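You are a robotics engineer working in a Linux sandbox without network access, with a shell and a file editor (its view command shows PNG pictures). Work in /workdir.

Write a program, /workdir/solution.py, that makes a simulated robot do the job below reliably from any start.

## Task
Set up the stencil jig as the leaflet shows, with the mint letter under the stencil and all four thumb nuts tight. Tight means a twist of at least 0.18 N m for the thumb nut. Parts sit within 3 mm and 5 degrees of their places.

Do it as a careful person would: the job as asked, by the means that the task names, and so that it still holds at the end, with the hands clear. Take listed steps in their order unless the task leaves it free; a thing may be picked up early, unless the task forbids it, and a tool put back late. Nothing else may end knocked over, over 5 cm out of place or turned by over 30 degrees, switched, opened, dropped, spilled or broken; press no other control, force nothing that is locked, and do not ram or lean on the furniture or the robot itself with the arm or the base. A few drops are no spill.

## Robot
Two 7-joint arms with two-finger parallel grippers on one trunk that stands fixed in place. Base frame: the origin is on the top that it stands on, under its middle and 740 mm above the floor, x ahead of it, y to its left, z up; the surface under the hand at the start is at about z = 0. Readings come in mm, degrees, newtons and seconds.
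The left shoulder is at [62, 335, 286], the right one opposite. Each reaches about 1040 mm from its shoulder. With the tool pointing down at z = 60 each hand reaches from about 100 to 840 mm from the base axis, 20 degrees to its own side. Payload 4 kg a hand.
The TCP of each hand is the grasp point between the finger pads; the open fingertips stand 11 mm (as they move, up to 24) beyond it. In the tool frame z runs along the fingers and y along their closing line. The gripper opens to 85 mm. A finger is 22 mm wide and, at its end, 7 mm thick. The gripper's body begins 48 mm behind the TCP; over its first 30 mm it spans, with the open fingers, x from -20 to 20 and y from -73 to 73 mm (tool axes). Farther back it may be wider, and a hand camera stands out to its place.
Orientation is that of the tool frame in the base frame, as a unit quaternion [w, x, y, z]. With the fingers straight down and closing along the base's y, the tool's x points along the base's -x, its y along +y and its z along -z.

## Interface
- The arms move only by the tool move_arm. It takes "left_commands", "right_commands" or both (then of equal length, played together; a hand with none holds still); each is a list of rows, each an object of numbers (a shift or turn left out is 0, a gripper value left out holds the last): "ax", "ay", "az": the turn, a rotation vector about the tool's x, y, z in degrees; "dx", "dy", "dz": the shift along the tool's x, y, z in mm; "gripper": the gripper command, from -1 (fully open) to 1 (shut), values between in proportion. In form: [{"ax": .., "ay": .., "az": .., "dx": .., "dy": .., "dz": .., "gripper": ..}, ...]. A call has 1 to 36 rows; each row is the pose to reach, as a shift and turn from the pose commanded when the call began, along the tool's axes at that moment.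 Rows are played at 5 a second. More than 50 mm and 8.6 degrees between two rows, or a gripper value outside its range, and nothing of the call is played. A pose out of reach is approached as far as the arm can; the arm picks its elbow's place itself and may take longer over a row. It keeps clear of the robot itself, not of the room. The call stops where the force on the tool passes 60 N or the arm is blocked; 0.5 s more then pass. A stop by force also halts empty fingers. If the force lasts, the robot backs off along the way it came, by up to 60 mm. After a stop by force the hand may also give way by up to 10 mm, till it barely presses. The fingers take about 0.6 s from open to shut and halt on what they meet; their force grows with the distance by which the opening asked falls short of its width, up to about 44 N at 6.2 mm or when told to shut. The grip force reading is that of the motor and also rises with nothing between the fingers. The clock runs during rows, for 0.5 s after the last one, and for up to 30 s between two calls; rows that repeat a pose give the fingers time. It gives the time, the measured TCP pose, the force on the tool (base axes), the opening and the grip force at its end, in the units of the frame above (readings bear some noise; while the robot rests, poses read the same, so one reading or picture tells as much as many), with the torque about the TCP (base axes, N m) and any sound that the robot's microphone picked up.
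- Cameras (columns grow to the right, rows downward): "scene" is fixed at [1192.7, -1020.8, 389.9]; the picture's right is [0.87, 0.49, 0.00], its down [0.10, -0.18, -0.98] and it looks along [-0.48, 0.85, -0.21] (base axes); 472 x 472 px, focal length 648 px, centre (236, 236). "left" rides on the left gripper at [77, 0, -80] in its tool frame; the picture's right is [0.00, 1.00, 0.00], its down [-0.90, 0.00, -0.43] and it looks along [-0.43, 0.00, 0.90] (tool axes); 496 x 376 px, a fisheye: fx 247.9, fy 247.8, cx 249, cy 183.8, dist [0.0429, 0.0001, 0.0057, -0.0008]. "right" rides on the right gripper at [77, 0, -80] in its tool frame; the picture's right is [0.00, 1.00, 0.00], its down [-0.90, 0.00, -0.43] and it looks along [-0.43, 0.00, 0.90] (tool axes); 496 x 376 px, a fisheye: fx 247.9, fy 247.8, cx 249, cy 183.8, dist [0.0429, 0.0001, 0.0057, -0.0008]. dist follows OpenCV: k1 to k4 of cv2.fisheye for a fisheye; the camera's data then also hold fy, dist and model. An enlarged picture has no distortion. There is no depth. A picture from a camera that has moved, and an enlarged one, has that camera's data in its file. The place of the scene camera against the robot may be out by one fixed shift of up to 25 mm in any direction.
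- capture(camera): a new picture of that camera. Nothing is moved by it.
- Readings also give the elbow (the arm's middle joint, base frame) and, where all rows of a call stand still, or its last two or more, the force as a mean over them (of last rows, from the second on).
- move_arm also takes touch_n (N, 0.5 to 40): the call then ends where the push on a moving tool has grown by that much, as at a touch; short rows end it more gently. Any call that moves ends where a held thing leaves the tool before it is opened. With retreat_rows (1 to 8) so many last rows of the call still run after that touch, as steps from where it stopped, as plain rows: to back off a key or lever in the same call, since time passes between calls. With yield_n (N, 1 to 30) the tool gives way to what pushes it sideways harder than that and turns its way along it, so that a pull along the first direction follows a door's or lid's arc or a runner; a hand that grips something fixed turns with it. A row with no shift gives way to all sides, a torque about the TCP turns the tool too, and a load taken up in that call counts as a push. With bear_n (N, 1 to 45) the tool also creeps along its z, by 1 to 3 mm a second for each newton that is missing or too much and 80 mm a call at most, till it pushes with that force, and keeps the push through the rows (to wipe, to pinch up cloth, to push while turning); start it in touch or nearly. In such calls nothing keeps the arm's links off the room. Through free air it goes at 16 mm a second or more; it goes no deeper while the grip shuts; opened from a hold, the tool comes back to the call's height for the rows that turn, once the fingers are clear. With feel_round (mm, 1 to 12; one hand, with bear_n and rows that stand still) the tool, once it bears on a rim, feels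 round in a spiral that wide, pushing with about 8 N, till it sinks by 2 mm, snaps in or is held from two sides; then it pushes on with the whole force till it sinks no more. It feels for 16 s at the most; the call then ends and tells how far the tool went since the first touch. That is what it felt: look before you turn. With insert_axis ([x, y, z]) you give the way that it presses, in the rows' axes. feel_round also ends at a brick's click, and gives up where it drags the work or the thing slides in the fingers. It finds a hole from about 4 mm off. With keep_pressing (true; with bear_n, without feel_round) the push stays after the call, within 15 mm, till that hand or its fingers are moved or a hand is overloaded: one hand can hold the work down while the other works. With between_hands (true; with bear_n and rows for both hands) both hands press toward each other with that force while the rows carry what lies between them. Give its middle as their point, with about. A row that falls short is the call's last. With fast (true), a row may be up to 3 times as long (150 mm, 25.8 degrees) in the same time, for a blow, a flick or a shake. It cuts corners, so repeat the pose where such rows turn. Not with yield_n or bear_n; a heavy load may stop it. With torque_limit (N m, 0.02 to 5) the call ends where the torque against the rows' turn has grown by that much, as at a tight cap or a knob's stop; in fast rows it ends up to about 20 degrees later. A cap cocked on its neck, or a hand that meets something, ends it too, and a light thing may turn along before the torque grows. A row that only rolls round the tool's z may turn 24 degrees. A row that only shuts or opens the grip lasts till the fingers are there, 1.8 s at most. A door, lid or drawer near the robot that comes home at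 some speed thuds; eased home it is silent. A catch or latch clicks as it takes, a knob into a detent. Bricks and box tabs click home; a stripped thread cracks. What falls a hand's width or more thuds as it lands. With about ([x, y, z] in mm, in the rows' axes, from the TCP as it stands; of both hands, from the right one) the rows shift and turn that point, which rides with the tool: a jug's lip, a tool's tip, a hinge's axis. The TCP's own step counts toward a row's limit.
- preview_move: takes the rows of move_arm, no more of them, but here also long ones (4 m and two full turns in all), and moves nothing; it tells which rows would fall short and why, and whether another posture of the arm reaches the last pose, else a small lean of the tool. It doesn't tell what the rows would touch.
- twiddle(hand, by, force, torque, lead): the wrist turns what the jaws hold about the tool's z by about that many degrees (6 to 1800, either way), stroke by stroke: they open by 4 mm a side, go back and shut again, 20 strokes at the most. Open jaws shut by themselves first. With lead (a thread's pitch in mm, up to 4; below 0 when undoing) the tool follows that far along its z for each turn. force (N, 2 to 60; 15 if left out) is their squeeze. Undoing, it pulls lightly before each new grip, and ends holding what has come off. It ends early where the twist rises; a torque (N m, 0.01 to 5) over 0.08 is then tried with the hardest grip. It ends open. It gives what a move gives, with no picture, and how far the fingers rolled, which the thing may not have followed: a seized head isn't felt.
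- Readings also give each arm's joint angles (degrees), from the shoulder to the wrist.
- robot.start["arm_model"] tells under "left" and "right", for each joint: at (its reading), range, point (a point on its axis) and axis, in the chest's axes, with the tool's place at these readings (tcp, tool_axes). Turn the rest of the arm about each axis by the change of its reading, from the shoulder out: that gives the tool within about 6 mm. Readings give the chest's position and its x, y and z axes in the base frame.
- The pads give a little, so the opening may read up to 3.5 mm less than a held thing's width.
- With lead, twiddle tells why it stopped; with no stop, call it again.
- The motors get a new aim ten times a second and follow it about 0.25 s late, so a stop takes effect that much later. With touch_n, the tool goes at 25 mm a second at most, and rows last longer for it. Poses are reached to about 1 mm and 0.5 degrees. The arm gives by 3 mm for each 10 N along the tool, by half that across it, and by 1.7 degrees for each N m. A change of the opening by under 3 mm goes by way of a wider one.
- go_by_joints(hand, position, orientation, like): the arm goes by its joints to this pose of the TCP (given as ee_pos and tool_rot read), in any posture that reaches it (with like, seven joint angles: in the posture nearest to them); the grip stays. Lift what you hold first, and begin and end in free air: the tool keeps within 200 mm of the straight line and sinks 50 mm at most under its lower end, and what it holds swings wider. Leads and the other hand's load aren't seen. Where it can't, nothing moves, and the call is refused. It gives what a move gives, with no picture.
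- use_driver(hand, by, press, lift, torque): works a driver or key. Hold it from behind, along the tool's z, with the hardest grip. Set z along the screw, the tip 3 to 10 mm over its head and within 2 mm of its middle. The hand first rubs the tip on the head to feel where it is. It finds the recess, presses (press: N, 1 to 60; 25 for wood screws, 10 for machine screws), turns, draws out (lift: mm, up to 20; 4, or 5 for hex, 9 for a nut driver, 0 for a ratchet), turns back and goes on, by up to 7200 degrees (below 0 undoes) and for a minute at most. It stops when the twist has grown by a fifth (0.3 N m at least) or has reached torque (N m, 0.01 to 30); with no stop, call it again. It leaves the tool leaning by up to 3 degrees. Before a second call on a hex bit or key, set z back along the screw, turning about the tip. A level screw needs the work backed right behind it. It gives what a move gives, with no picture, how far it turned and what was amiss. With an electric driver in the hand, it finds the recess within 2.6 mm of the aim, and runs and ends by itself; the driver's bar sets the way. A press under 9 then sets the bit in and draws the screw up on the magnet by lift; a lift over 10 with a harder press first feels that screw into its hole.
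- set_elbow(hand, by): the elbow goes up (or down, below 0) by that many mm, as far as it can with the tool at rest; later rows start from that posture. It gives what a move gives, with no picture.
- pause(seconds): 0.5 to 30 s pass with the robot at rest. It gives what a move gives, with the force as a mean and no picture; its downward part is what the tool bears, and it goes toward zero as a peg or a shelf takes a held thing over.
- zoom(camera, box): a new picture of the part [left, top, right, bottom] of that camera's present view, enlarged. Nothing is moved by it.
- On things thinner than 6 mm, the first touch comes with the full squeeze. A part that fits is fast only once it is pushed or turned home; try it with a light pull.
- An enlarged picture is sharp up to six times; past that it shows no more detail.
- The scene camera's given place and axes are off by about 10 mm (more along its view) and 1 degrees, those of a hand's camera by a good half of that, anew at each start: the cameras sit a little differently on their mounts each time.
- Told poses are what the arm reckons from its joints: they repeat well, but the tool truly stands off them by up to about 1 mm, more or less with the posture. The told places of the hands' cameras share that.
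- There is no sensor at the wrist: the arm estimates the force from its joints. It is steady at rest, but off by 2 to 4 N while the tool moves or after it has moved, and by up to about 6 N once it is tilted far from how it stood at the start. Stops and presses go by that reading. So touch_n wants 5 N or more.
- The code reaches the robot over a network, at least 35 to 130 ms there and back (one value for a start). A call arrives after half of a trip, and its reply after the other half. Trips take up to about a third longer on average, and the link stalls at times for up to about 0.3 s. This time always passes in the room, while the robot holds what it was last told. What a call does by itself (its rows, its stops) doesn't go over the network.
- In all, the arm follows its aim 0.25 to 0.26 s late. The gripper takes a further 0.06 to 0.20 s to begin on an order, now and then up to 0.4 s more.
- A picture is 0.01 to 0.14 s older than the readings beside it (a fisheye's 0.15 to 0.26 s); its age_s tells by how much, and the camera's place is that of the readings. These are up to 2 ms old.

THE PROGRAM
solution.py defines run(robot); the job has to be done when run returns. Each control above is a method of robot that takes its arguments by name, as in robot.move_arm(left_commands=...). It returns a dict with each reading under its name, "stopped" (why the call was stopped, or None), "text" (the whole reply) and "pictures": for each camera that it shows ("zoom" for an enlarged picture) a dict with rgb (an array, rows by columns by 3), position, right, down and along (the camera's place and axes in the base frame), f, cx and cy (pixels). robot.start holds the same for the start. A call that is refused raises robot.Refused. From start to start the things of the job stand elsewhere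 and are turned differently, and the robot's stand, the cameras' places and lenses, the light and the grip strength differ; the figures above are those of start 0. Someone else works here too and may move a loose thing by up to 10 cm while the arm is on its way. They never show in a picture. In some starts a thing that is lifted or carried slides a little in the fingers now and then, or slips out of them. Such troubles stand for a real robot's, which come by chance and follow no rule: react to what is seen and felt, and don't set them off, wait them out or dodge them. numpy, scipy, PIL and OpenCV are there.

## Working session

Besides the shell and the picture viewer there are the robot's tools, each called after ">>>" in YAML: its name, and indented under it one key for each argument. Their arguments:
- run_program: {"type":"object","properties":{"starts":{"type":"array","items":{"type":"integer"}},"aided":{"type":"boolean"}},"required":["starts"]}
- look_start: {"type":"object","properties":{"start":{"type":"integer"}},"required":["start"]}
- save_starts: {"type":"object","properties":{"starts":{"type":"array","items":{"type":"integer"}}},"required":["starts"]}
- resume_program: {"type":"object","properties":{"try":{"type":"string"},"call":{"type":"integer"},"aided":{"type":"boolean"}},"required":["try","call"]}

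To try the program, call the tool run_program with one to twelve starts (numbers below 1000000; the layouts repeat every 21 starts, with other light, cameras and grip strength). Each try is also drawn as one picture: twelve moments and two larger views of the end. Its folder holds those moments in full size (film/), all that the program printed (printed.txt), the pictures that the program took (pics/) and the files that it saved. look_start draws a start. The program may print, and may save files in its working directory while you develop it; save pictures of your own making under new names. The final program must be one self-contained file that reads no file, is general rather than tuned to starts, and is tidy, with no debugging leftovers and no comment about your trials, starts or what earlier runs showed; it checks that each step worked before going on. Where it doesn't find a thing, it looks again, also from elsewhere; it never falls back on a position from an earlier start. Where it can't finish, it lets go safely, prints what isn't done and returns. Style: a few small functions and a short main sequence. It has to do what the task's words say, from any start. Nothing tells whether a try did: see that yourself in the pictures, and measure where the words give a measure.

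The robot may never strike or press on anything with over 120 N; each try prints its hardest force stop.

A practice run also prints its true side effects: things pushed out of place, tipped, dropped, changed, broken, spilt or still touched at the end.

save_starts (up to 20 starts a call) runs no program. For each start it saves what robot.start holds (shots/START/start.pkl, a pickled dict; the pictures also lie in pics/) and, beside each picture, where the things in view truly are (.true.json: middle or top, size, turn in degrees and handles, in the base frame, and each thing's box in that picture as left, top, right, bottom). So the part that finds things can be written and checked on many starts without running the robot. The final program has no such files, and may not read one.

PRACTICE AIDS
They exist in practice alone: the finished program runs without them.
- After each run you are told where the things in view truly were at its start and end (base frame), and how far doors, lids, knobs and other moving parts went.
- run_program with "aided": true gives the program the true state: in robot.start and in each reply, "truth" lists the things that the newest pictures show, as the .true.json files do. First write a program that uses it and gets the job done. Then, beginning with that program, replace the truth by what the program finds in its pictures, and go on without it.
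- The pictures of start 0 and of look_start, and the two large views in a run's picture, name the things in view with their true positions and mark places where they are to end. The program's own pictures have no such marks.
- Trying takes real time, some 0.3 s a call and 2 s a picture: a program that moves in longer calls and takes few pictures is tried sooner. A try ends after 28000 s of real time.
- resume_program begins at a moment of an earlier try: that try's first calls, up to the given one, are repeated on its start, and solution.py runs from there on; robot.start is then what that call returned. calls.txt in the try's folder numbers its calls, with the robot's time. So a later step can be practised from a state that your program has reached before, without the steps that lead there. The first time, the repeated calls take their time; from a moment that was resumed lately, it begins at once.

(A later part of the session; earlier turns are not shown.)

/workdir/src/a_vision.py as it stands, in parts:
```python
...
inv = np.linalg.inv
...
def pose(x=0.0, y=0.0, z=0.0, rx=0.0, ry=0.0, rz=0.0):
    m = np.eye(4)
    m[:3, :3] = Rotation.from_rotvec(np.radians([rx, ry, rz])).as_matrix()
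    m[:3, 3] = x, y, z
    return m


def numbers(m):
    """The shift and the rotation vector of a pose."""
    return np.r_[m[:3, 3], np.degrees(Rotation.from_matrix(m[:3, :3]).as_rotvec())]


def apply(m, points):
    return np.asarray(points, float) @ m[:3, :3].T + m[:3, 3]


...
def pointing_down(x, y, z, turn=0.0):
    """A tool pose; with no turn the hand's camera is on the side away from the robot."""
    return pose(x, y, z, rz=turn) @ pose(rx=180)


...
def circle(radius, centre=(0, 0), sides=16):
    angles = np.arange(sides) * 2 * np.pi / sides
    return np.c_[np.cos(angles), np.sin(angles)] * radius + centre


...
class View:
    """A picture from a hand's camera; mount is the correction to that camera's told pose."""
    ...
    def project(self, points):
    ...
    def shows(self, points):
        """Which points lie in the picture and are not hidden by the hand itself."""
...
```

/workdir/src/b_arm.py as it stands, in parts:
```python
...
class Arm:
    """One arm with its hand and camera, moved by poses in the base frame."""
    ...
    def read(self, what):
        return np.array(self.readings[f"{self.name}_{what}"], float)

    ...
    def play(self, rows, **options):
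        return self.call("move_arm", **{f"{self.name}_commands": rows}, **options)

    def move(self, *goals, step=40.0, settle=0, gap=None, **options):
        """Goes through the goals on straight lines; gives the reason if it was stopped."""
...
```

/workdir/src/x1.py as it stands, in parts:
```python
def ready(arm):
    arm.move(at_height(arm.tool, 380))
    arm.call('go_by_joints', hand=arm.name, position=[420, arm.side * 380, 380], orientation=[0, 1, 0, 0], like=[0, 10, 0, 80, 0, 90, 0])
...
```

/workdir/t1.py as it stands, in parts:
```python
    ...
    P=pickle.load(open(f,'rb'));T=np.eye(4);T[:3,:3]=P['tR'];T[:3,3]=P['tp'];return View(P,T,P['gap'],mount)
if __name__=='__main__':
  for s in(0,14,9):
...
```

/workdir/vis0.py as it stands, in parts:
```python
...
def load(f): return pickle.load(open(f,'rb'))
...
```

```bash
cd /workdir; grep -v -E 'park|ready|fit jig calib| calibrate<run \[' runs/006_start1/log.txt | sed 's/<run//' | cut -c1-330 | awk 'NR<45 || NR>72' | head -165
```

```text
    detect jig 6 (0,) ['[459.65 73.19 23.27 0.66 -0.15 0.41]']
mount [-0.81 0.57 -3.03 -0.23 0.46 0.7]
    detect jig 17 (0,) ['[462.09 71.88 26.88 -0.18 0.73 -0.2]']
mount [2.33 4.32 2.5 0.5 0.04 -0.72]
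#26 t53.6 l run<<module> [460.5 71 59.7 0 -0.2 0.2] F [2.1 0.1 -0.5] T [0.01 0.23 -0.04] gap 28.0  
#27 t57.0 l run<<module> [460.8 70.6 49.6 0 -0.2 0.3] F [1.7 2.5 1.3] T [-0.34 0.22 -0.03] gap 28.0 {'touch_n': 6} ["stopped in row 14 (left hand): the force on the tool changed by as much as was asked; the commanded pose now lies on the row's line, as far along as the tool got"]
#28 t58.0 l run<<module> [460.9 70.5 49.7 0 -0.2 0.3] F [2.2 1.4 0.8] T [-0.21 0.28 -0.03] gap 28.0 {'seconds': 0.5} 
#29 t62.0 l pick [527.5 450.4 118.7 -0.1 0.4 105.2] F [1.3 0.4 0.9] T [-0.12 0.2 -0.1] gap 38.0  
    fit end stop pick [30] [528.58 449.8 16 0 0 105.28] d [-0.34 -0.51 0 0 0 0.28] 1.0
#31 t63.2 l pick [527.6 449.7 52 -0.2 -0 105] F [1 0.9 0.1] T [-0.16 0.11 -0.09] gap 38.0  
    fit end stop pick [32] [528.62 449.89 16 0 0 105.31] d [0.08 -0.06 0 0 0 0.03] 1.0
#33 t64.8 l pick [528.7 450.5 26.3 -0 0 105.4] F [2.4 0.7 2.2] T [-0.1 0.38 0.06] gap 37.6 {'touch_n': 8} 
#34 t66.0 l set_gap<pick [529.1 450.2 26.6 -0 0 105.4] F [1.8 1.3 0.4] T [-0.19 0.35 0.04] gap 22.0  
    fit end stop see<pick [35] [530.45 450.46 15.07 0.06 -0.04 106.22] d [0.06 -1.92 -0.93 0 -0.06 0.91] 1.0
    fit end stop see<pick [35, 36] [530.45 450.5 15.05 0.05 -0.08 106.18] d [0.11 -1.93 -0.95 -0.03 -0.07 0.87] 0.91
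  held [-0.06 -1.38 -11.55 -0.03 -0.07 0.82]
#37 t67.7 l pick [529.4 449.6 110.4 0.3 0.2 105.5] F [1.5 0.6 -0.1] T [-0.08 0.21 -0.17] gap 22.0  
#38 t71.5 l place [531.8 71.4 71.7 -0.3 -0.3 89.8] F [2.1 -0.9 0.2] T [0.14 0.27 -0.03] gap 22.0  
    fit end stop see<place [39] [533.02 71.1 60.17 -0.37 -0.21 90.62] d [-0.16 0.23 0.01 -0.02 -0.15 -0.03] 0.98
    fit end stop see<place [39, 40] [533.04 71.39 60.32 -0.1 -0.06 90.49] d [0.13 0.2 0.16 0.25 -0.23 -0.17] 0.92
  held [0.06 -1.17 -11.39 0.22 -0.3 0.65]
    fit jig see<place [39] [460.7 69.48 25 0 0 0.32] d [0.2 -0.99 0 0 0 -0.11] 1.0
  want [531.3 71 52.4 -0.3 -0.2 89.8]
#41 t72.5 l place [530.7 70.8 68.2 -0.3 -0.3 89.8] F [3.1 -0.7 -0.2] T [0.15 0.38 0.01] gap 22.0  
#42 t73.2 l place [531.5 71.6 68.3 0 0.2 89.4] F [0.7 0.7 0.8] T [-0.12 0.01 -0.01] gap 22.0  
#43 t74.0 l place [531.8 70 68.7 -0.3 -0.3 89.8] F [0.7 3.9 1.1] T [-0.59 0.05 -0.06] gap 22.0  
#44 t75.9 l place [531.1 70.2 52.7 -0.3 -0.3 89.7] F [1.4 -2.6 5.2] T [0.16 0.25 -0.07] gap 22.0 {'touch_n': 10} 
    fit end stop see<place [45] [532.53 70.14 41.12 -0.1 -0.08 90.25] d [-0.05 -0.19 -0.2 -0.01 -0.01 -0.08] 1.0
    fit end stop see<place [45, 46] [532.55 70.27 41.25 0.04 -0.01 90.27] d [0.08 -0.21 -0.07 0.12 -0.06 -0.06] 0.92
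  held [0.15 -1.38 -11.46 0.34 -0.36 0.59]
    fit jig see<place [45] [461.06 69.39 25 0 0 0.37] d [0.56 -1.07 0 0 0 -0.06] 0.69
#47 t77.5 l set_gap<place [530.9 70.3 52.4 -0.2 -0.2 89.7] F [1 0.8 -0.5] T [-0.14 0.16 -0.08] gap 30.8  
#48 t78.6 l place [530.3 72.1 128.6 -0.3 -0.3 89.7] F [-0.1 1.3 0.5] T [-0.2 -0.14 -0.12] gap 30.8  
    fit end stop place [49] [532.08 70.27 40.15 0.16 -0.25 90.38] d [-0.73 0.41 -0.85 -0.06 -0.26 -0.05] 0.97
  RESULT [-0.73 0.41 -0.85 -0.06 -0.26 -0.05]
#50 t82.0 l pick [293.8 379.4 119.2 -0.1 0.1 73.2] F [0.9 0.6 1.6] T [0.01 0.05 -0.05] gap 38.0  
    fit end stop pick [51] [295.17 380.65 16 0 0 73.57] d [-0.28 -0.26 0 0 0 0.57] 1.0
#52 t83.3 l pick [294.9 381 52.5 0.1 -0.2 73.6] F [2.1 -1.1 -0.3] T [0.28 0.27 -0.06] gap 38.0  
    fit end stop pick [53] [295.5 379.93 16 0 0 73.55] d [-0.59 -0.52 0 0 0 -0.02] 1.0
#54 t84.9 l pick [295.6 379.6 26.5 -0.3 0.2 73.6] F [3 0.6 0.3] T [-0.01 0.44 -0.08] gap 38.0 {'touch_n': 8} 
#55 t86.0 l set_gap<pick [295.7 379.7 26.5 -0.3 0.2 73.6] F [1.8 1.4 0.3] T [-0.1 0.26 -0.05] gap 22.0  
    fit end stop see<pick [56] [297.01 379.5 15.52 0.16 -0.19 74.47] d [0.01 -1.57 -0.48 0.01 -0.23 0.92] 1.0
    fit end stop see<pick [56, 57] [296.99 379.5 15.51 0.21 -0.03 74.37] d [0 -1.55 -0.49 0.14 -0.13 0.83] 0.94
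  held [0.24 -1.32 -10.99 0.02 -0.48 0.79]
#80 t110.0 r pick [438 -350.3 111 0.1 0.1 6.1] F [1 -1 -3.9] T [0.09 -0.07 -0.14] gap 40.0  
#81 t114.2 r place [458.4 69.6 70.3 -0.1 -0.3 -0] F [1.8 -0.1 -3] T [0.03 0.11 -0.01] gap 40.0  
    fit letter see<place [82] [461.27 69.87 62.25 -0.34 1.02 -0.03] d [2.89 0.2 1.06 -0 1.25 -0.02] 0.77
    fit letter see<place [82, 83] [461.25 70.02 62.55 -0.17 0.78 -0.14] d [2.88 0.36 1.37 0.17 1.01 -0.13] 0.73
  held [2.8 0.44 -7.76 -0.05 1.12 -0.13]
    fit jig see<place [82] [460.11 69.72 25 0 0 -0.51] d [0.13 -0.46 0 0 0 -0.45] 0.95
  want [457 69.7 50.7 0.1 -1.1 0.1]
#84 t115.2 r place [457.8 70.4 69.6 -0 -1.1 -0] F [1.5 0.4 -3.6] T [-0.2 0.09 0.02] gap 40.0  
#85 t116.1 r place [456.3 69.6 68.2 0.1 -0.9 0.5] F [2.4 0 -3.6] T [-0.18 0.26 0.04] gap 40.0  
#86 t116.8 r place [456.8 69.4 68.6 0.1 -1.3 0] F [2.8 -1.4 -2.3] T [-0.13 0.53 0.03] gap 40.0  
#87 t118.8 r place [457.9 69.9 58.8 0.1 -1.1 0] F [0.1 -0.3 -0.7] T [-0.06 -0.21 0.01] gap 40.0 {'touch_n': 10} ["stopped in row 7 (right hand): the force on the tool changed by as much as was asked; the commanded pose now lies on the row's line, as far along as the tool got"]
    fit letter see<place [88] [458.81 69.69 47.48 0.04 5.24 0.25] d [-2.04 -0.67 -3.62 -0.03 5.26 0.38] 0.97
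    fit letter see<place [88, 89] [459.06 69.92 49.71 -0.03 7.38 0.1] d [-1.8 -0.44 -1.38 -0.1 7.41 0.23] 0.96
  held [0.98 0 -9.11 -0.14 8.53 0.09]
    fit jig see<place [88] [459.35 69.8 25 0 0 0.03] d [-0.63 -0.39 0 0 0 0.09] 1.0
#90 t120.2 r set_gap<place [456.9 70.4 58.8 0 -1.1 0.1] F [-0.1 -1.4 -1.9] T [0.15 -0.35 -0.22] gap 49.2  
#91 t121.4 r place [456.4 69.3 130.6 0.1 -1.1 0.1] F [1.3 -0.9 -0.2] T [0.23 -0.02 -0.08] gap 49.2  
    fit letter place [92] [459.2 70.56 42.42 -0.49 -2.08 0.07] d [-0.78 0.38 -0.58 -0.49 -2.08 0.12] 0.73
  RESULT [-0.78 0.38 -0.58 -0.49 -2.08 0.12]
#94 t128.1 l pick [411.6 245 119.4 0.2 -0.1 -7.9] F [2.3 -0.1 1.3] T [0.06 0.32 -0.11] gap 46.0  
    fit side rail pick [95] [422.53 244.73 18 0 0 -7.27] d [0.42 0.8 0 0 0 0.73] 1.0
#96 t129.3 l pick [413.1 246.3 51.2 -0.3 0 -7.5] F [2.4 0.2 0.8] T [-0.05 0.25 -0.04] gap 46.0  
    fit side rail pick [97] [422.94 243.71 18 0 0 -7.22] d [0.54 -0.96 0 0 0 0.05] 0.96
#98 t131.2 l pick [412.6 244.8 26.8 0.2 0.2 -7] F [1.4 1.2 0.6] T [-0.16 0.21 -0.12] gap 46.0 {'touch_n': 8} 
#99 t132.2 l set_gap<pick [412.6 244.8 26.9 0.2 0.2 -7.1] F [2.3 1 0.9] T [-0.17 0.24 -0.16] gap 30.0  
    fit side rail see<pick [100] [422.51 243.23 17.19 -0.02 0.07 -7.02] d [-0.37 -0.53 -0.81 -0.02 0.07 0.2] 0.9
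    fit side rail see<pick [100, 101] [422.55 243.14 17.26 -0.07 0.12 -6.97] d [-0.31 -0.61 -0.74 -0.08 0.11 0.24] 0.87
  held [10.12 -0.45 -9.6 -0.29 -0.13 0.13]
#102 t133.9 l pick [413.1 245.2 109.9 0.2 0.2 -7] F [1.6 0.9 -1.7] T [-0.1 0.21 -0.1] gap 30.0  
#103 t136.4 l place [450 9.5 97.8 0.2 -0.1 0.1] F [1 1.3 0.4] T [-0.25 0.13 -0.06] gap 30.0  
    fit side rail see<place [104] [460.06 9.07 88.16 -0.06 -0.19 0.32] d [-0.09 -0.04 -0.06 0.01 0.05 0.07] 0.87
    fit side rail see<place [104, 105] [459.99 9.05 88.25 -0.09 -0.25 0.29] d [-0.16 -0.06 0.03 -0.03 -0 0.04] 0.89
  held [9.97 -0.51 -9.57 -0.32 -0.13 0.18]
    fit jig see<place [104] [459.61 70.27 25 0 0 0.45] d [-0.89 -0.19 0 0 0 0.03] 0.95
  want [451 9.9 52.6 0.3 0.1 0.2]
#106 t137.4 l place [450.8 10.5 94.3 0.2 -0.1 0.1] F [2.9 1.6 -0.8] T [-0.25 0.39 -0.01] gap 30.0  
#107 t138.3 l place [451.4 9.7 95.1 0.5 0.3 0.1] F [1.1 1.3 0.1] T [-0.18 0.19 -0.11] gap 30.0  
#108 t139.0 l place [451.4 9.8 95 0.5 0.3 0.7] F [2.7 0.8 0.6] T [-0.1 0.43 -0.1] gap 30.0  
#109 t142.6 l place [451.1 9.1 52.7 0.2 0.1 -0] F [1.7 0.8 4.5] T [0.04 0.48 0.07] gap 30.0 {'touch_n': 10} 
    fit side rail see<place [110] [460.64 8.85 42.94 -0.17 -0.07 0.23] d [-0.41 0.23 -0.17 -0.08 -0.05 0.06] 0.84
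    fit side rail see<place [110, 111] [460.12 8.72 42.98 -0.24 -0.32 0.36] d [-0.93 0.09 -0.13 -0.15 -0.3 0.18] 0.81
  held [9.04 -0.42 -9.7 -0.47 -0.44 0.36]
    fit jig see<place [110] [459.24 70.06 25 0 0 0.29] d [-1.26 -0.39 0 0 0 -0.14] 0.75
#112 t144.7 l set_gap<place [451 9.1 52.7 0.3 0 0] F [1.7 2.1 0] T [-0.28 0.13 -0.04] gap 39.2  
#113 t145.8 l place [450.9 10.2 127.7 0.2 0 0] F [1.7 0.5 0.2] T [-0.08 0.12 -0.07] gap 39.2  
    fit side rail place [114] [462.38 9.83 42.85 0.15 0.87 0.22] d [1.43 0.36 -0.15 0.15 0.87 -0.21] 0.91
  RESULT [1.43 0.36 -0.15 0.15 0.87 -0.21]
#115 t148.9 l pick [440.7 330.8 119.1 -0.3 -0.1 -4.9] F [2.1 1 0.6] T [-0.13 0.2 -0.06] gap 46.0  
    fit side rail pick [116] [452.03 330.38 18 0 0 -4.39] d [-0.01 0.38 0 0 0 0.61] 1.0
#117 t150.1 l pick [441.7 331 50.9 0.4 0.2 -4.4] F [2.4 -0.7 0.8] T [0.14 0.34 -0.02] gap 46.0  
    fit side rail pick [118] [452.37 329.58 18 0 0 -4.37] d [0.4 -0.77 0 0 0 0.02] 0.96
#119 t151.7 l pick [442.1 330.4 26.9 -0 -0.2 -4.4] F [2.9 0.9 0.8] T [0.08 0.45 0.01] gap 46.0 {'touch_n': 8} 
#120 t153.4 l set_gap<pick [442.2 330.5 27.1 -0 -0.2 -4.4] F [1.9 1.7 1.3] T [-0.04 0.33 0.01] gap 30.0  
    fit side rail see<pick [121] [451.98 329.09 17.48 -0.04 -0.01 -4.21] d [-0.35 -0.51 -0.52 -0.04 -0.01 0.16] 0.94
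    fit side rail see<pick [121, 122] [452.01 329.02 17.45 -0.07 0.02 -4.2] d [-0.31 -0.59 -0.55 -0.07 0.01 0.17] 0.91
  held [9.86 -0.73 -9.69 -0.07 0.24 0.16]
#123 t155.1 l pick [442.8 330.5 109.6 -0 -0.2 -4.4] F [0.6 1.2 -0.5] T [-0.12 0.06 -0.2] gap 30.0  
#124 t157.5 l place [450.8 132.1 97.6 0.2 -0.1 0.1] F [3.1 0.6 -0.6] T [-0.16 0.38 -0.05] gap 30.0  
    fit side rail see<place [125] [460.02 131.74 88.2 0.16 -0.12 0.25] d [-0.65 0.32 0.26 0.01 -0.25 -0.03] 0.86
    fit side rail see<place [125, 126] [460.06 131.73 88.22 0.16 -0.09 0.26] d [-0.62 0.31 0.29 0 -0.22 -0.02] 0.87
  held [9.24 -0.42 -9.4 -0.07 0.02 0.14]
    fit jig see<place [125] [460.45 70.81 25 0 0 0.43] d [-0.04 0.35 0 0 0 0.01] 0.95
  want [450.8 131.8 52.4 0.1 -0 0.3]
#127 t158.5 l place [450.4 132.3 95.1 -0.2 0.3 0.6] F [2.2 1 -1] T [-0.2 0.27 -0.12] gap 30.0  
#128 t159.2 l place [450.7 132.1 94.6 0.2 -0.5 0.3] F [0.5 -0.7 -0.5] T [0.01 0.03 -0.11] gap 30.0  
#129 t160.0 l place [450.9 131.8 94 -0.2 -0.1 0.3] F [2.6 1.3 -1.7] T [-0.26 0.29 -0.12] gap 30.0  
#130 t163.5 l place [451.5 131 53.1 0.1 0 0.2] F [2.6 -0.1 2.6] T [0.06 0.1 -0.01] gap 30.0 {'touch_n': 10} 
    fit side rail see<place [131] [460.43 130.56 43.39 -0.01 -0.14 0.45] d [-0.31 -0.07 -0.31 -0.06 -0.16 0.08] 0.85
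    fit side rail see<place [131, 132] [460.32 130.3 42.06 -0.03 -0.94 0.55] d [-0.42 -0.33 -1.64 -0.08 -0.97 0.18] 0.65
  held [8.82 -0.76 -11.04 -0.15 -0.94 0.33]
    fit jig see<place [131] [460.08 69.88 25 0 0 0.32] d [-0.41 -0.57 0 0 0 -0.1] 0.81
#133 t165.7 l set_gap<place [451.5 131.1 53 0.1 0 0.2] F [0.4 0.2 1.1] T [0 0 -0.01] gap 39.2  
#134 t166.8 l place [451.1 131.7 127.6 0.1 0.2 0.1] F [1.6 0.6 0.4] T [-0.19 0.2 -0.07] gap 39.2  
    fit side rail place [135] [460.71 131.3 42.5 0.11 0.23 0.52] d [0.67 -0.17 -0.5 0.11 0.23 0.09] 0.95
  RESULT [0.67 -0.17 -0.5 0.11 0.23 0.09]
#137 t173.3 r pick [471.7 -219.9 120 -0 -0.1 -0.8] F [-0.2 -1.5 -1.1] T [0.13 -0.21 -0.13] gap 44.0  
    fit stencil frame pick [138] [472.44 -157.78 13 0 0 -1.27] d [-0.55 -0.79 0 0 0 -0.27] 1.0
#139 t174.5 r pick [471.5 -219.9 52.1 -0.1 0 -1.3] F [1.4 -1.2 -0.8] T [0.25 0.12 0.04] gap 44.0  
    fit stencil frame pick [140] [472.64 -157.28 13 0 0 -1.32] d [0.19 0.51 0 0 0 -0.05] 0.98
#141 t176.2 r pick [470.6 -218.9 26 -0.1 0 -1.3] F [1 -0.3 -0.3] T [0.1 0 -0.06] gap 44.0 {'touch_n': 8} 
#142 t177.8 r set_gap<pick [470.6 -219 26.1 -0.1 0 -1.3] F [1.8 0.1 -0.2] T [0.13 0.27 -0.03] gap 28.0  
    fit stencil frame see<pick [143] [472.78 -156.96 11.79 -0.05 0.35 -1.24] d [0.13 0.32 -1.21 -0.05 0.35 0.08] 1.0
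    fit stencil frame see<pick [143, 144] [472.69 -157.06 11.65 0.16 0.21 -1.23] d [0.04 0.22 -1.35 0.15 0.21 0.09] 1.0
  held [0.73 62 -14.33 0.27 0.21 0.03]
#145 t179.6 r pick [470.8 -219.4 110.7 -0.2 0 -1.3] F [0.5 -1.1 -2] T [0.05 0.03 -0.04] gap 28.0  
#146 t182.1 r place [460 7.8 98.5 0.3 -0.1 -0.3] F [1.3 -0.6 -2.2] T [0.09 0.06 0.05] gap 28.0  
    fit stencil frame see<place [147] [461.18 69.88 84.41 0.3 0.13 -0.38] d [0.06 0 -0.14 -0.32 0.03 -0.06] 0.98
    fit stencil frame see<place [147, 148] [461.17 69.79 84.2 0.54 -0.04 -0.4] d [0.04 -0.09 -0.34 -0.07 -0.14 -0.09] 0.98
  held [0.77 61.91 -14.67 0.2 0.07 -0.06]
    fit jig see<place [147] [459.89 70.06 25 0 0 0.02] d [-0.09 -0.12 0 0 0 0.08] 0.69
  want [459.2 8.3 70.9 -0.2 -0.1 -0]
#149 t183.1 r place [459.3 8.7 94.8 -0.6 -0.2 0.1] F [1.6 -0.3 -1.9] T [-0.08 0 -0.13] gap 28.0  
#150 t184.0 r place [459 8.3 94.8 0 -0.1 0.1] F [1.7 0.1 -2.3] T [-0.1 0.02 -0.16] gap 28.0  
#151 t184.8 r place [459 8.5 94.8 0 -0.1 0.1] F [1.7 0.2 -2] T [-0.12 -0.05 -0.15] gap 28.0  
#152 t187.0 r place [459.5 8.5 79.2 -0.1 0.3 -0.1] F [1.1 -1.2 -0.1] T [0.22 0.16 -0.1] gap 28.0 {'touch_n': 10} ["stopped in row 9 (right hand): the force on the tool changed by as much as was asked; the commanded pose now lies on the row's line, as far along as the tool got"]
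    fit stencil frame see<place [153] [460.96 70.33 66.08 0.69 5.9 0.06] d [0.64 -0.05 1.68 0.6 5.48 0.23] 0.89
    fit stencil frame see<place [153, 154] [460.92 70.18 65.83 0.99 5.71 0.1] d [0.6 -0.19 1.43 0.9 5.3 0.27] 0.93
  held [1.38 61.71 -13.24 1.1 5.37 0.22]
    fit jig see<place [153] [459.6 70.34 25 0 0 -0.01] d [-0.38 0.15 0 0 0 0.05] 0.71
#155 t188.2 r set_gap<place [459.4 8.6 79 -0.5 -0.1 -0.1] F [1.5 -0.6 -1.6] T [0.22 0 -0.15] gap 37.2  
#156 t189.3 r place [459.5 8.5 130 -0.3 -0.1 -0.1] F [2.9 -0.2 -1.9] T [0.1 0.14 0] gap 37.2  
    fit stencil frame place [157] [460.53 69.86 58.87 -0.53 0.88 0.24] d [0.55 -0.33 2.87 -0.53 0.88 0.3] 0.67
  RESULT [0.55 -0.33 2.87 -0.53 0.88 0.3]
#158 t192.3 r pick [604.5 -105.5 119.9 -0.2 0.1 0] F [-1.5 -0.6 0.1] T [0.09 -0.35 -0.09] gap 43.2  
    fit thumb nut pick [159] [605.3 -104.77 17.5 0 0 -0.12] d [0.3 1.23 0 0 0 -0.12] 0.99
#160 t193.6 r pick [604.4 -105 51.4 0.1 0.1 -0.5] F [0 -0.9 0] T [0.07 -0.13 0.03] gap 43.2  
    fit thumb nut pick [161] [605.25 -105.58 17.5 0 0 -0.3] d [-0.05 -0.8 0 0 0 -0.18] 0.76
#162 t195.4 r pick [606.3 -105.8 27.2 0.1 0.1 -0] F [0 -0.2 0.5] T [-0.07 -0.25 -0.12] gap 43.2 {'touch_n': 8} 
#163 t196.3 r set_gap<pick [605.9 -105.7 26.7 -0.1 -0.2 -0.1] F [0.4 -1.4 -0.8] T [0.28 -0.26 0.02] gap 27.6  
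    fit thumb nut see<pick [164] [602.48 -105.17 17.5 0 -0 -0.3] d [-2.77 0.39 -0 0 0 0] 0.59
    fit thumb nut see<pick [164, 165] [592.24 -105.72 3.11 0 -0 -0.3] d [-13.01 -0.21 -14.39 0 0 0] 0.62
  held [-13.76 0 -23.54 0.11 0.23 -0.18]
#166 t198.1 r pick [606 -105.8 110 -0.1 -0.2 -0.1] F [1.6 -0.2 -1.3] T [-0.1 0.08 -0.06] gap 27.6  
#167 t200.0 r place [553.3 9.3 111.2 -0.1 -0.2 -0.1] F [1.8 -1.4 -0.9] T [0.3 -0.1 0.01] gap 27.6  
    fit thumb nut see<place [168] [538.82 9.23 87.61 0 0 -0.3] d [-0.82 -0.06 0 0 -0 -0] 0.97
    fit thumb nut see<place [168, 169] [538.62 9.4 87.61 0 0 -0.3] d [-1.01 0.11 0 0 -0 -0] 0.63
  held [-14.77 0.11 -23.53 0.11 0.23 -0.18]
    fit jig see<place [168] [459.65 70.19 25 0 0 -0.04] d [-0.33 0 0 0 0 0.02] 1.0
  want [554.6 9.1 97.1 -0.1 -0.2 0.1]
#170 t201.0 r place [554.9 9.3 108.2 -0.1 -0.2 0.3] F [1.4 -1 -0.2] T [0.24 0.13 -0.03] gap 27.6  
#171 t201.7 r place [554.8 9.3 108.4 -0.1 -0.2 -0.1] F [1.4 -0.8 -0.4] T [0.21 0.01 -0.07] gap 27.6  
```

```bash
cd /workdir; grep -E '^#(17[3-9]|18)' runs/006_start1/log.txt | cut -c1-500; cat > show.py <<'E'
import sys,pickle,glob
sys.path.insert(0,'/workdir/src')
from a_vision import *
import a_vision
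from PIL import Image
np.set_printoptions(suppress=True,precision=2,linewidth=170)
PARTS={p.name:p for p in vars(a_vision).values() if isinstance(p,Part)}
def LV(run,n): return View(*pickle.load(open(f'{run}/v{n:03d}.pk','rb')))
def fits(run):
    f=open(run+'/fits.pk','rb');out=[]
    while True:
        try: out.append(pickle.load(f))
        except EOFError: return out
def draw(v,items,tag='',k=1):
    im=cv2.resize(v.rgb.astype(np.uint8),None,fx=k,fy=k,interpolation=cv2.INTER_CUBIC)
    for part,p in items:
        X=apply(p,part.points)
        for (u,w),s in zip((v.project(X)+.5)*k-.5,v.shows(X)):
            if abs(u)<5e3 and abs(w)<5e3: cv2.circle(im,(int(u*8),int(w*8)),7,(0,255,0) if s else (255,0,255),-1,cv2.LINE_AA,3)
    cv2.putText(im,str(tag),(4,16),0,.6,(255,255,0),2);return im
def sheet(ims,cols=4,out='/workdir/v/a.png'):
    w=max(i.shape[1] for i in ims);h=max(i.shape[0] for i in ims);cols=min(cols,len(ims))
    M=Image.new('RGB',(w*cols,h*((len(ims)+cols-1)//cols)))
    for i,im in enumerate(ims): M.paste(Image.fromarray(im),((i%cols)*w,(i//cols)*h))
    M.save(out)
if __name__=='__main__':
    run=glob.glob('/workdir/runs/'+sys.argv[1])[0];F=fits(run);ims=[]
    for n in map(int,sys.argv[2:]):
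        it={f[0]:f[3] for f in F if n in f[1]}
        ims.append(draw(LV(run,n),[(PARTS[k],p) for k,p in it.items()],n))
    sheet(ims)
E
python show.py 006_start1 39 40 82 83 104 147 161 165
```

```text
#18 t41.2 l calibrate<run [464.7 -17.4 219.8 0.1 -0 -0.3] F [2.1 1.2 0.7] T [-0.11 0.31 -0.08] gap 85.2  
#173 t204.0 r place<run [554.4 8.7 94.4 -0.2 -0.1 -0.1] F [1.4 -0.7 -0.8] T [-0.1 0 -0.04] gap 27.6 {'touch_n': 10} 
#176 t225.3 r place<run [554.9 8.7 90.4 -0.2 -0.3 30.1] F [1.9 -1.1 0.5] T [0.04 -0.04 -0.02] gap 0.0 {'by': 1800, 'force': 15, 'torque': 0.25, 'lead': 1.0} ['heard: thud, thud', 'fingers rolled: 150.0', 'strokes: 2', 'stopped: the grip shut on nothing']
#179 t227.5 r place<run [554.9 8.7 90.4 -0.2 -0.3 30.1] F [1.8 -1 0.5] T [0.07 -0.07 -0.02] gap 0.0 {'by': 1800, 'force': 15, 'torque': 0.25, 'lead': 1.0} ['fingers rolled: 0.0', 'strokes: 0', 'stopped: the jaws are shut, and hold nothing']
#182 t229.6 r place<run [554.9 8.7 90.4 -0.2 -0.3 30.1] F [1.5 -0.9 0.3] T [0.08 -0.13 -0.04] gap 0.0 {'by': 1800, 'force': 15, 'torque': 0.25, 'lead': 1.0} ['fingers rolled: 0.0', 'strokes: 0', 'stopped: the jaws are shut, and hold nothing']
#185 t230.9 r set_gap<place [554.9 8.7 90.4 -0.2 -0.3 30.1] F [1.6 -0.8 0.2] T [0.05 -0.18 -0.03] gap 36.8  
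#186 t232.6 r place<run [554.4 8 129.6 -0.2 -0.3 30.1] F [2.5 -1.2 -0.1] T [0.18 0.11 -0.21] gap 36.8  
#188 t236.0 r park<run [449.8 -430.3 260 -0 0 0.2] F [2.5 0.7 0.1] T [-0.2 0.19 -0.23] gap 36.8  
```

View /workdir/v/a.png

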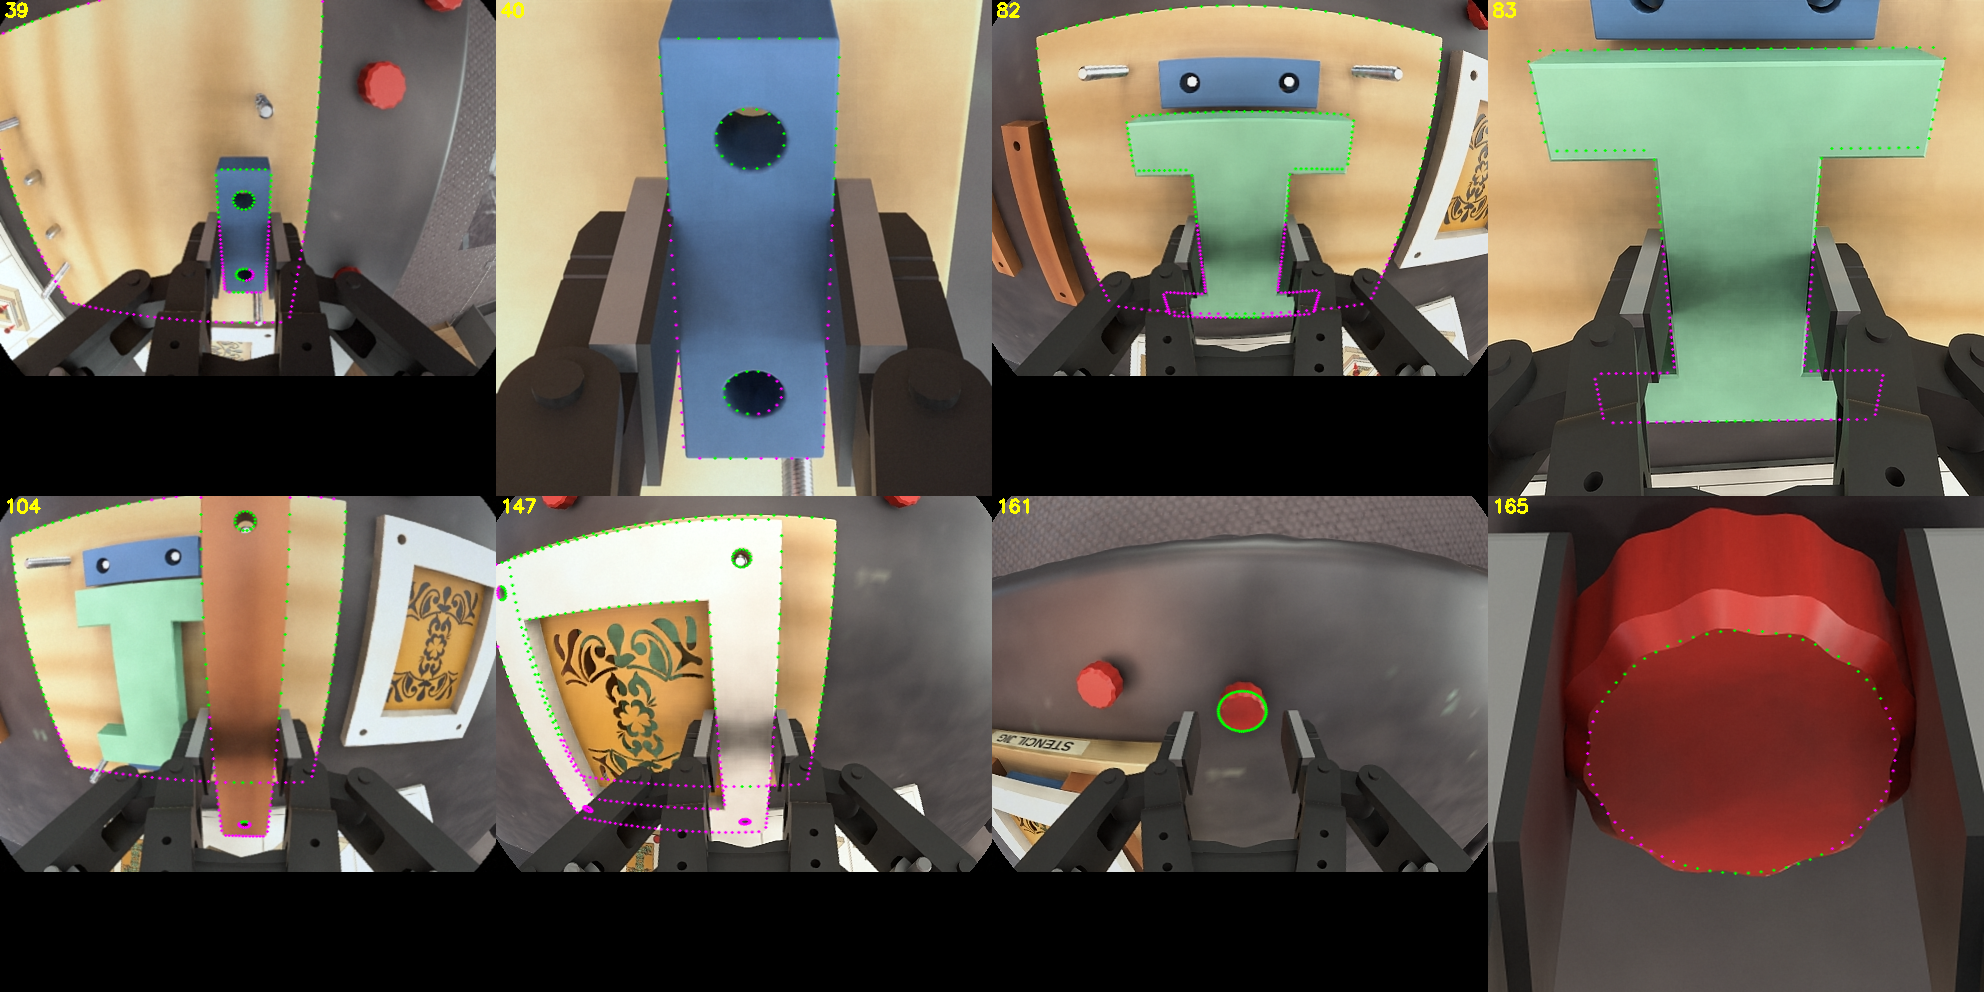

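```bash
cd /workdir; cat > src/x2.py <<'E'

def run(robot):
    readings = dict(robot.start)
    L, R = Arm(robot, 'left', readings), Arm(robot, 'right', readings)
    ready(L); ready(R)
    R.move(pointing_down(460, 0, 200))
    c = R.tool; D=[]
    def go(tag, d, n=1, hold=0, **k):
        nonlocal c
        d=np.array(d,float)
        rows=[dict(zip(("dx","dy","dz","ax","ay","az"),(d*min(i+1,n)/n).tolist())) for i in range(n+hold)]
        R.play(rows, **k); c = c @ pose(*d)
        D.append((tag, numbers(inv(c) @ R.tool), R.read('joint angles'), R.read('wrist_force'), R.read('torque')))
    for i in range(3): go('still',[0]*6)
    for i in range(6): go('z2',[0,0,2,0,0,0])
    for i in range(4): go('z2touch',[0,0,2,0,0,0],touch_n=10)
    for i in range(4): go('z10slow',[0,0,10,0,0,0],10)
    for i in range(4): go('z-10hold',[0,0,-10,0,0,0],1,5)
    for i in range(8): go('x.2',[.2,0,0,0,0,0])
    for i in range(6): go('y.5',[0,.5,0,0,0,0])
    for i in range(4): go('rz.2',[0,0,0,0,0,.2])
    for i in range(6): go('z.5',[0,0,.5,0,0,0])
    for i in range(4): go('x40',[40*(-1)**i,0,0,0,0,0],2)
    for i in range(2): go('still',[0]*6,1,10)
    pickle.dump(D,open('D.pk','wb'))
E
cat src/a_vision.py src/b_arm.py src/dbg.py src/x1.py src/x2.py > solution.py
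```

```text
(no output)
```

>>> run_program:
  starts: [1]
  aided: true

```text
start 1: the program ran to its end; ended at 75 s after 56 calls; force stops 0; side effects: none; picture: runs/007_start1/film.png
truly, at the start (base frame, mm): stencil jig middle [460.0, 70.0, 33.0], turned 90.0 degrees; side rail middle [422.0, 244.0, 9.0], turned 82.0 degrees; end stop middle [528.0, 450.0, 8.0], turned 105.0 degrees; side rail middle [452.0, 330.0, 9.0], turned 85.0 degrees; end stop middle [295.0, 381.0, 8.0], turned 73.0 degrees; small serif letter middle [438.0, -351.0, 9.0], turned 96.0 degrees; stencil frame middle [473.0, -157.0, 7.0], turned 89.0 degrees; thumb nut middle [621.0, -18.0, 10.0], turned 76.0 degrees; thumb nut middle [605.0, -106.0, 10.0], turned 113.0 degrees; thumb nut middle [654.0, 212.0, 10.0], turned 94.0 degrees; thumb nut middle [613.0, 143.0, 10.0], turned 74.0 degrees; leaflet middle [182.0, -16.0, 133.0], turned 95.0 degrees
truly, at the end (base frame, mm): stencil jig middle [460.0, 70.0, 33.0], turned 90.0 degrees; side rail middle [422.0, 244.0, 9.0], turned 82.0 degrees; end stop middle [528.0, 450.0, 8.0], turned 105.0 degrees; side rail middle [452.0, 330.0, 9.0], turned 85.0 degrees; end stop middle [295.0, 381.0, 8.0], turned 73.0 degrees; small serif letter middle [438.0, -351.0, 9.0], turned 96.0 degrees; stencil frame middle [473.0, -157.0, 7.0], turned 89.0 degrees; thumb nut middle [621.0, -18.0, 10.0], turned 76.0 degrees; thumb nut middle [605.0, -106.0, 10.0], turned 113.0 degrees; thumb nut middle [654.0, 212.0, 10.0], turned 94.0 degrees; thumb nut middle [613.0, 143.0, 10.0], turned 74.0 degrees; leaflet middle [182.0, -16.0, 133.0], turned 95.0 degrees
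```

```bash
cd /workdir; python -c "
import pickle,numpy as np
f=lambda v,p=1:' '.join(f'{x:5.{p}f}' for x in v)
for t,e,q,F,T in pickle.load(open('runs/007_start1/D.pk','rb')): print(f'{t:8}',f(e),'|',f(q),'|',f(F))
"
```

```text
still     -0.1   0.0   0.3   0.1   0.0   0.1 |  33.8  33.8  -9.3  80.6   5.6  65.9 -43.9 |   0.2   0.7  -1.1
still      0.0   0.0   0.2   0.1   0.0   0.1 |  33.8  33.8  -9.3  80.6   5.6  65.9 -43.9 |   0.4   0.6  -1.2
still      0.0   0.0   0.2   0.1   0.0   0.1 |  33.8  33.8  -9.3  80.6   5.6  65.9 -43.9 |   0.6   0.6  -1.3
z2        -0.3   0.1   0.5   0.1   0.0   0.0 |  33.8  34.0  -9.3  80.8   5.6  65.6 -43.9 |   0.9   0.0  -0.3
z2        -0.1   0.0   0.2   0.1   0.0   0.0 |  33.8  34.1  -9.3  81.0   5.7  65.3 -44.0 |   1.1   0.0  -0.3
z2        -0.1   0.1  -0.1   0.1   0.0   0.0 |  33.8  34.1  -9.3  81.1   5.7  65.1 -44.0 |   1.3   0.8   0.4
z2        -0.1   0.1   0.5   0.1   0.0   0.0 |  33.9  34.3  -9.2  81.3   5.7  64.7 -44.0 |   0.8  -0.1   0.9
z2         0.1   0.1   0.3   0.1   0.0   0.0 |  33.9  34.4  -9.2  81.6   5.7  64.4 -44.0 |   1.1  -0.6   0.0
z2        -0.6   0.5   0.7   0.1   0.0   0.0 |  33.9  34.5  -9.2  81.9   5.7  64.0 -44.0 |   0.9  -0.7  -0.2
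z2touch   -0.4   0.5   0.1   0.1   0.0   0.0 |  33.9  34.6  -9.2  82.0   5.8  63.8 -44.0 |   1.2  -1.0  -0.5
z2touch   -0.5   0.2   0.2   0.1   0.0   0.0 |  33.9  34.7  -9.2  82.2   5.8  63.5 -44.1 |   1.0  -0.6  -0.6
z2touch   -0.5   0.3   0.4   0.1   0.0   0.0 |  33.9  34.8  -9.2  82.4   5.8  63.1 -44.1 |   1.1   0.0  -1.2
z2touch   -0.3   0.3   0.7   0.1   0.0   0.0 |  33.9  35.0  -9.1  82.5   5.8  62.9 -44.1 |   0.3   0.0  -1.0
z10slow   -0.3   0.3   0.4   0.1   0.0   0.0 |  33.9  35.7  -9.0  83.4   5.9  61.4 -44.2 |   1.0   2.2   0.1
z10slow   -0.5   0.5   0.5   0.1   0.0   0.0 |  34.0  36.3  -8.9  84.2   6.0  59.9 -44.3 |   0.7   1.0   0.6
z10slow   -0.3   0.3   0.1   0.1   0.0   0.0 |  34.1  37.0  -8.8  85.0   6.2  58.5 -44.4 |   0.3   0.8  -0.3
z10slow   -0.3   0.5   0.4   0.1   0.0   0.0 |  34.1  37.7  -8.7  85.7   6.3  57.0 -44.5 |   1.4   0.5  -0.2
z-10hold  -0.6   0.4   0.5   0.1   0.0   0.0 |  34.1  37.0  -8.8  85.1   6.1  58.4 -44.4 |   0.8   0.7  -1.7
z-10hold  -0.2   0.1   0.3   0.1   0.0   0.0 |  34.1  36.3  -8.8  84.2   6.0  59.9 -44.2 |   0.8   0.2  -2.6
z-10hold  -0.5   0.2   0.3   0.1   0.0   0.0 |  34.0  35.6  -8.9  83.4   5.8  61.4 -44.1 |   1.3   0.1  -1.9
z-10hold  -0.5   0.3   0.6   0.1   0.0   0.0 |  34.0  35.0  -8.9  82.6   5.7  62.8 -44.0 |   1.4   0.6  -1.6
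x.2       -0.6   0.3   0.5   0.1   0.0   0.0 |  34.0  35.0  -8.9  82.6   5.7  62.8 -44.0 |   1.6   0.5  -1.6
x.2       -0.8   0.3   0.5   0.1   0.0   0.0 |  34.0  35.0  -8.9  82.6   5.7  62.8 -44.0 |   1.6   0.7  -1.6
x.2       -1.0   0.3   0.5   0.1   0.0   0.0 |  34.0  35.0  -8.9  82.6   5.7  62.8 -44.0 |   1.6   0.6  -1.4
x.2       -0.1   0.4   0.8   0.1   0.0   0.1 |  34.0  35.1  -8.9  82.3   5.7  63.0 -43.9 |   0.9   0.5  -1.6
x.2       -0.6   0.1   0.4   0.1   0.0   0.0 |  34.0  35.0  -8.9  82.4   5.7  62.9 -43.9 |   1.5   0.4  -1.8
x.2       -0.8   0.1   0.4   0.1   0.0   0.0 |  34.0  35.1  -8.9  82.4   5.7  62.9 -43.9 |   1.5   0.4  -2.0
x.2       -0.3   0.8   0.4   0.1   0.0   0.1 |  33.9  35.1  -8.9  82.3   5.7  63.0 -43.8 |   1.5   0.6  -2.2
x.2       -0.6   0.7   0.5   0.1   0.0   0.0 |  33.9  35.1  -8.9  82.3   5.7  63.0 -43.8 |   1.7   0.6  -2.2
y.5       -0.6   0.2   0.5   0.1   0.0   0.0 |  33.9  35.1  -8.9  82.3   5.7  63.0 -43.8 |   1.7   0.5  -2.0
y.5       -0.6  -0.3   0.5   0.1   0.0   0.0 |  33.9  35.1  -8.9  82.3   5.7  63.0 -43.8 |   1.6   0.4  -1.9
y.5       -0.1   0.6   0.3   0.1   0.0   0.1 |  33.7  35.0  -8.9  82.5   5.7  62.9 -43.7 |   1.8  -0.5  -2.0
y.5       -0.2   0.0   0.3   0.1   0.0   0.0 |  33.8  35.0  -8.9  82.5   5.7  62.9 -43.7 |   1.8  -0.6  -1.9
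y.5       -0.2  -0.4   0.3   0.1   0.0   0.0 |  33.8  35.0  -8.9  82.5   5.7  62.9 -43.7 |   1.8  -0.5  -1.8
y.5       -0.2   0.6   0.3   0.1   0.0   0.1 |  33.6  34.9  -8.9  82.7   5.7  62.8 -43.6 |   1.9  -0.6  -2.0
rz.2      -0.2   0.5   0.3   0.1  -0.0  -0.2 |  33.6  34.9  -8.9  82.7   5.7  62.8 -43.6 |   1.8  -0.5  -1.9
rz.2      -0.2   0.6   0.4   0.1  -0.0  -0.4 |  33.6  34.9  -8.9  82.7   5.7  62.8 -43.6 |   1.8  -0.5  -1.8
rz.2      -0.3   0.4   0.4   0.1  -0.0  -0.1 |  33.7  34.9  -8.8  82.7   5.6  62.8 -44.0 |   2.0  -0.6  -1.6
rz.2      -0.2   0.5   0.4   0.1  -0.0  -0.3 |  33.7  34.9  -8.8  82.7   5.6  62.8 -44.0 |   1.8  -0.5  -1.6
z.5       -0.2   0.5  -0.1   0.1  -0.0  -0.3 |  33.7  34.9  -8.8  82.7   5.6  62.8 -44.0 |   1.7  -0.7  -1.7
z.5       -0.1   0.4   0.2   0.1  -0.0  -0.3 |  33.7  35.0  -8.8  82.8   5.6  62.6 -44.0 |   1.2  -0.4  -1.1
z.5       -0.1   0.4  -0.3   0.1  -0.0  -0.3 |  33.7  35.0  -8.8  82.8   5.6  62.6 -44.0 |   1.2  -0.3  -1.4
z.5        0.1   0.4   0.5   0.1  -0.0  -0.3 |  33.7  35.0  -8.8  82.9   5.6  62.5 -44.0 |   1.8  -0.2  -1.3
z.5        0.1   0.4   0.0   0.1  -0.0  -0.3 |  33.7  35.0  -8.8  82.9   5.6  62.5 -44.0 |   1.9  -0.2  -1.3
z.5       -0.2   0.3   0.5   0.1  -0.0  -0.3 |  33.7  35.1  -8.7  83.0   5.6  62.3 -44.0 |   1.9  -0.2  -0.8
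x40       -0.3   0.9   0.1   0.1  -0.1  -0.2 |  31.6  39.0  -8.3  75.5   5.6  66.0 -40.9 |   1.2   1.5  -1.8
x40       -0.5   0.5   0.0   0.1   0.2  -0.2 |  33.9  34.9  -8.5  83.1   5.5  62.2 -44.0 |   0.9   0.7  -2.3
x40        0.2   0.4   0.0   0.1  -0.1  -0.2 |  31.8  39.0  -8.1  75.5   5.4  66.0 -40.8 |   1.5   1.8  -2.1
x40       -0.3   0.2   0.0   0.1   0.2  -0.3 |  34.1  34.9  -8.3  83.1   5.4  62.1 -43.9 |   1.2   0.6  -2.6
still      0.0   0.3   0.4   0.1  -0.0  -0.3 |  34.0  35.1  -8.3  82.9   5.3  62.3 -43.8 |   1.7   0.7  -2.4
still      0.0   0.3   0.5   0.1  -0.0  -0.3 |  34.0  35.1  -8.3  82.9   5.3  62.3 -43.8 |   1.4   0.4  -2.5
```

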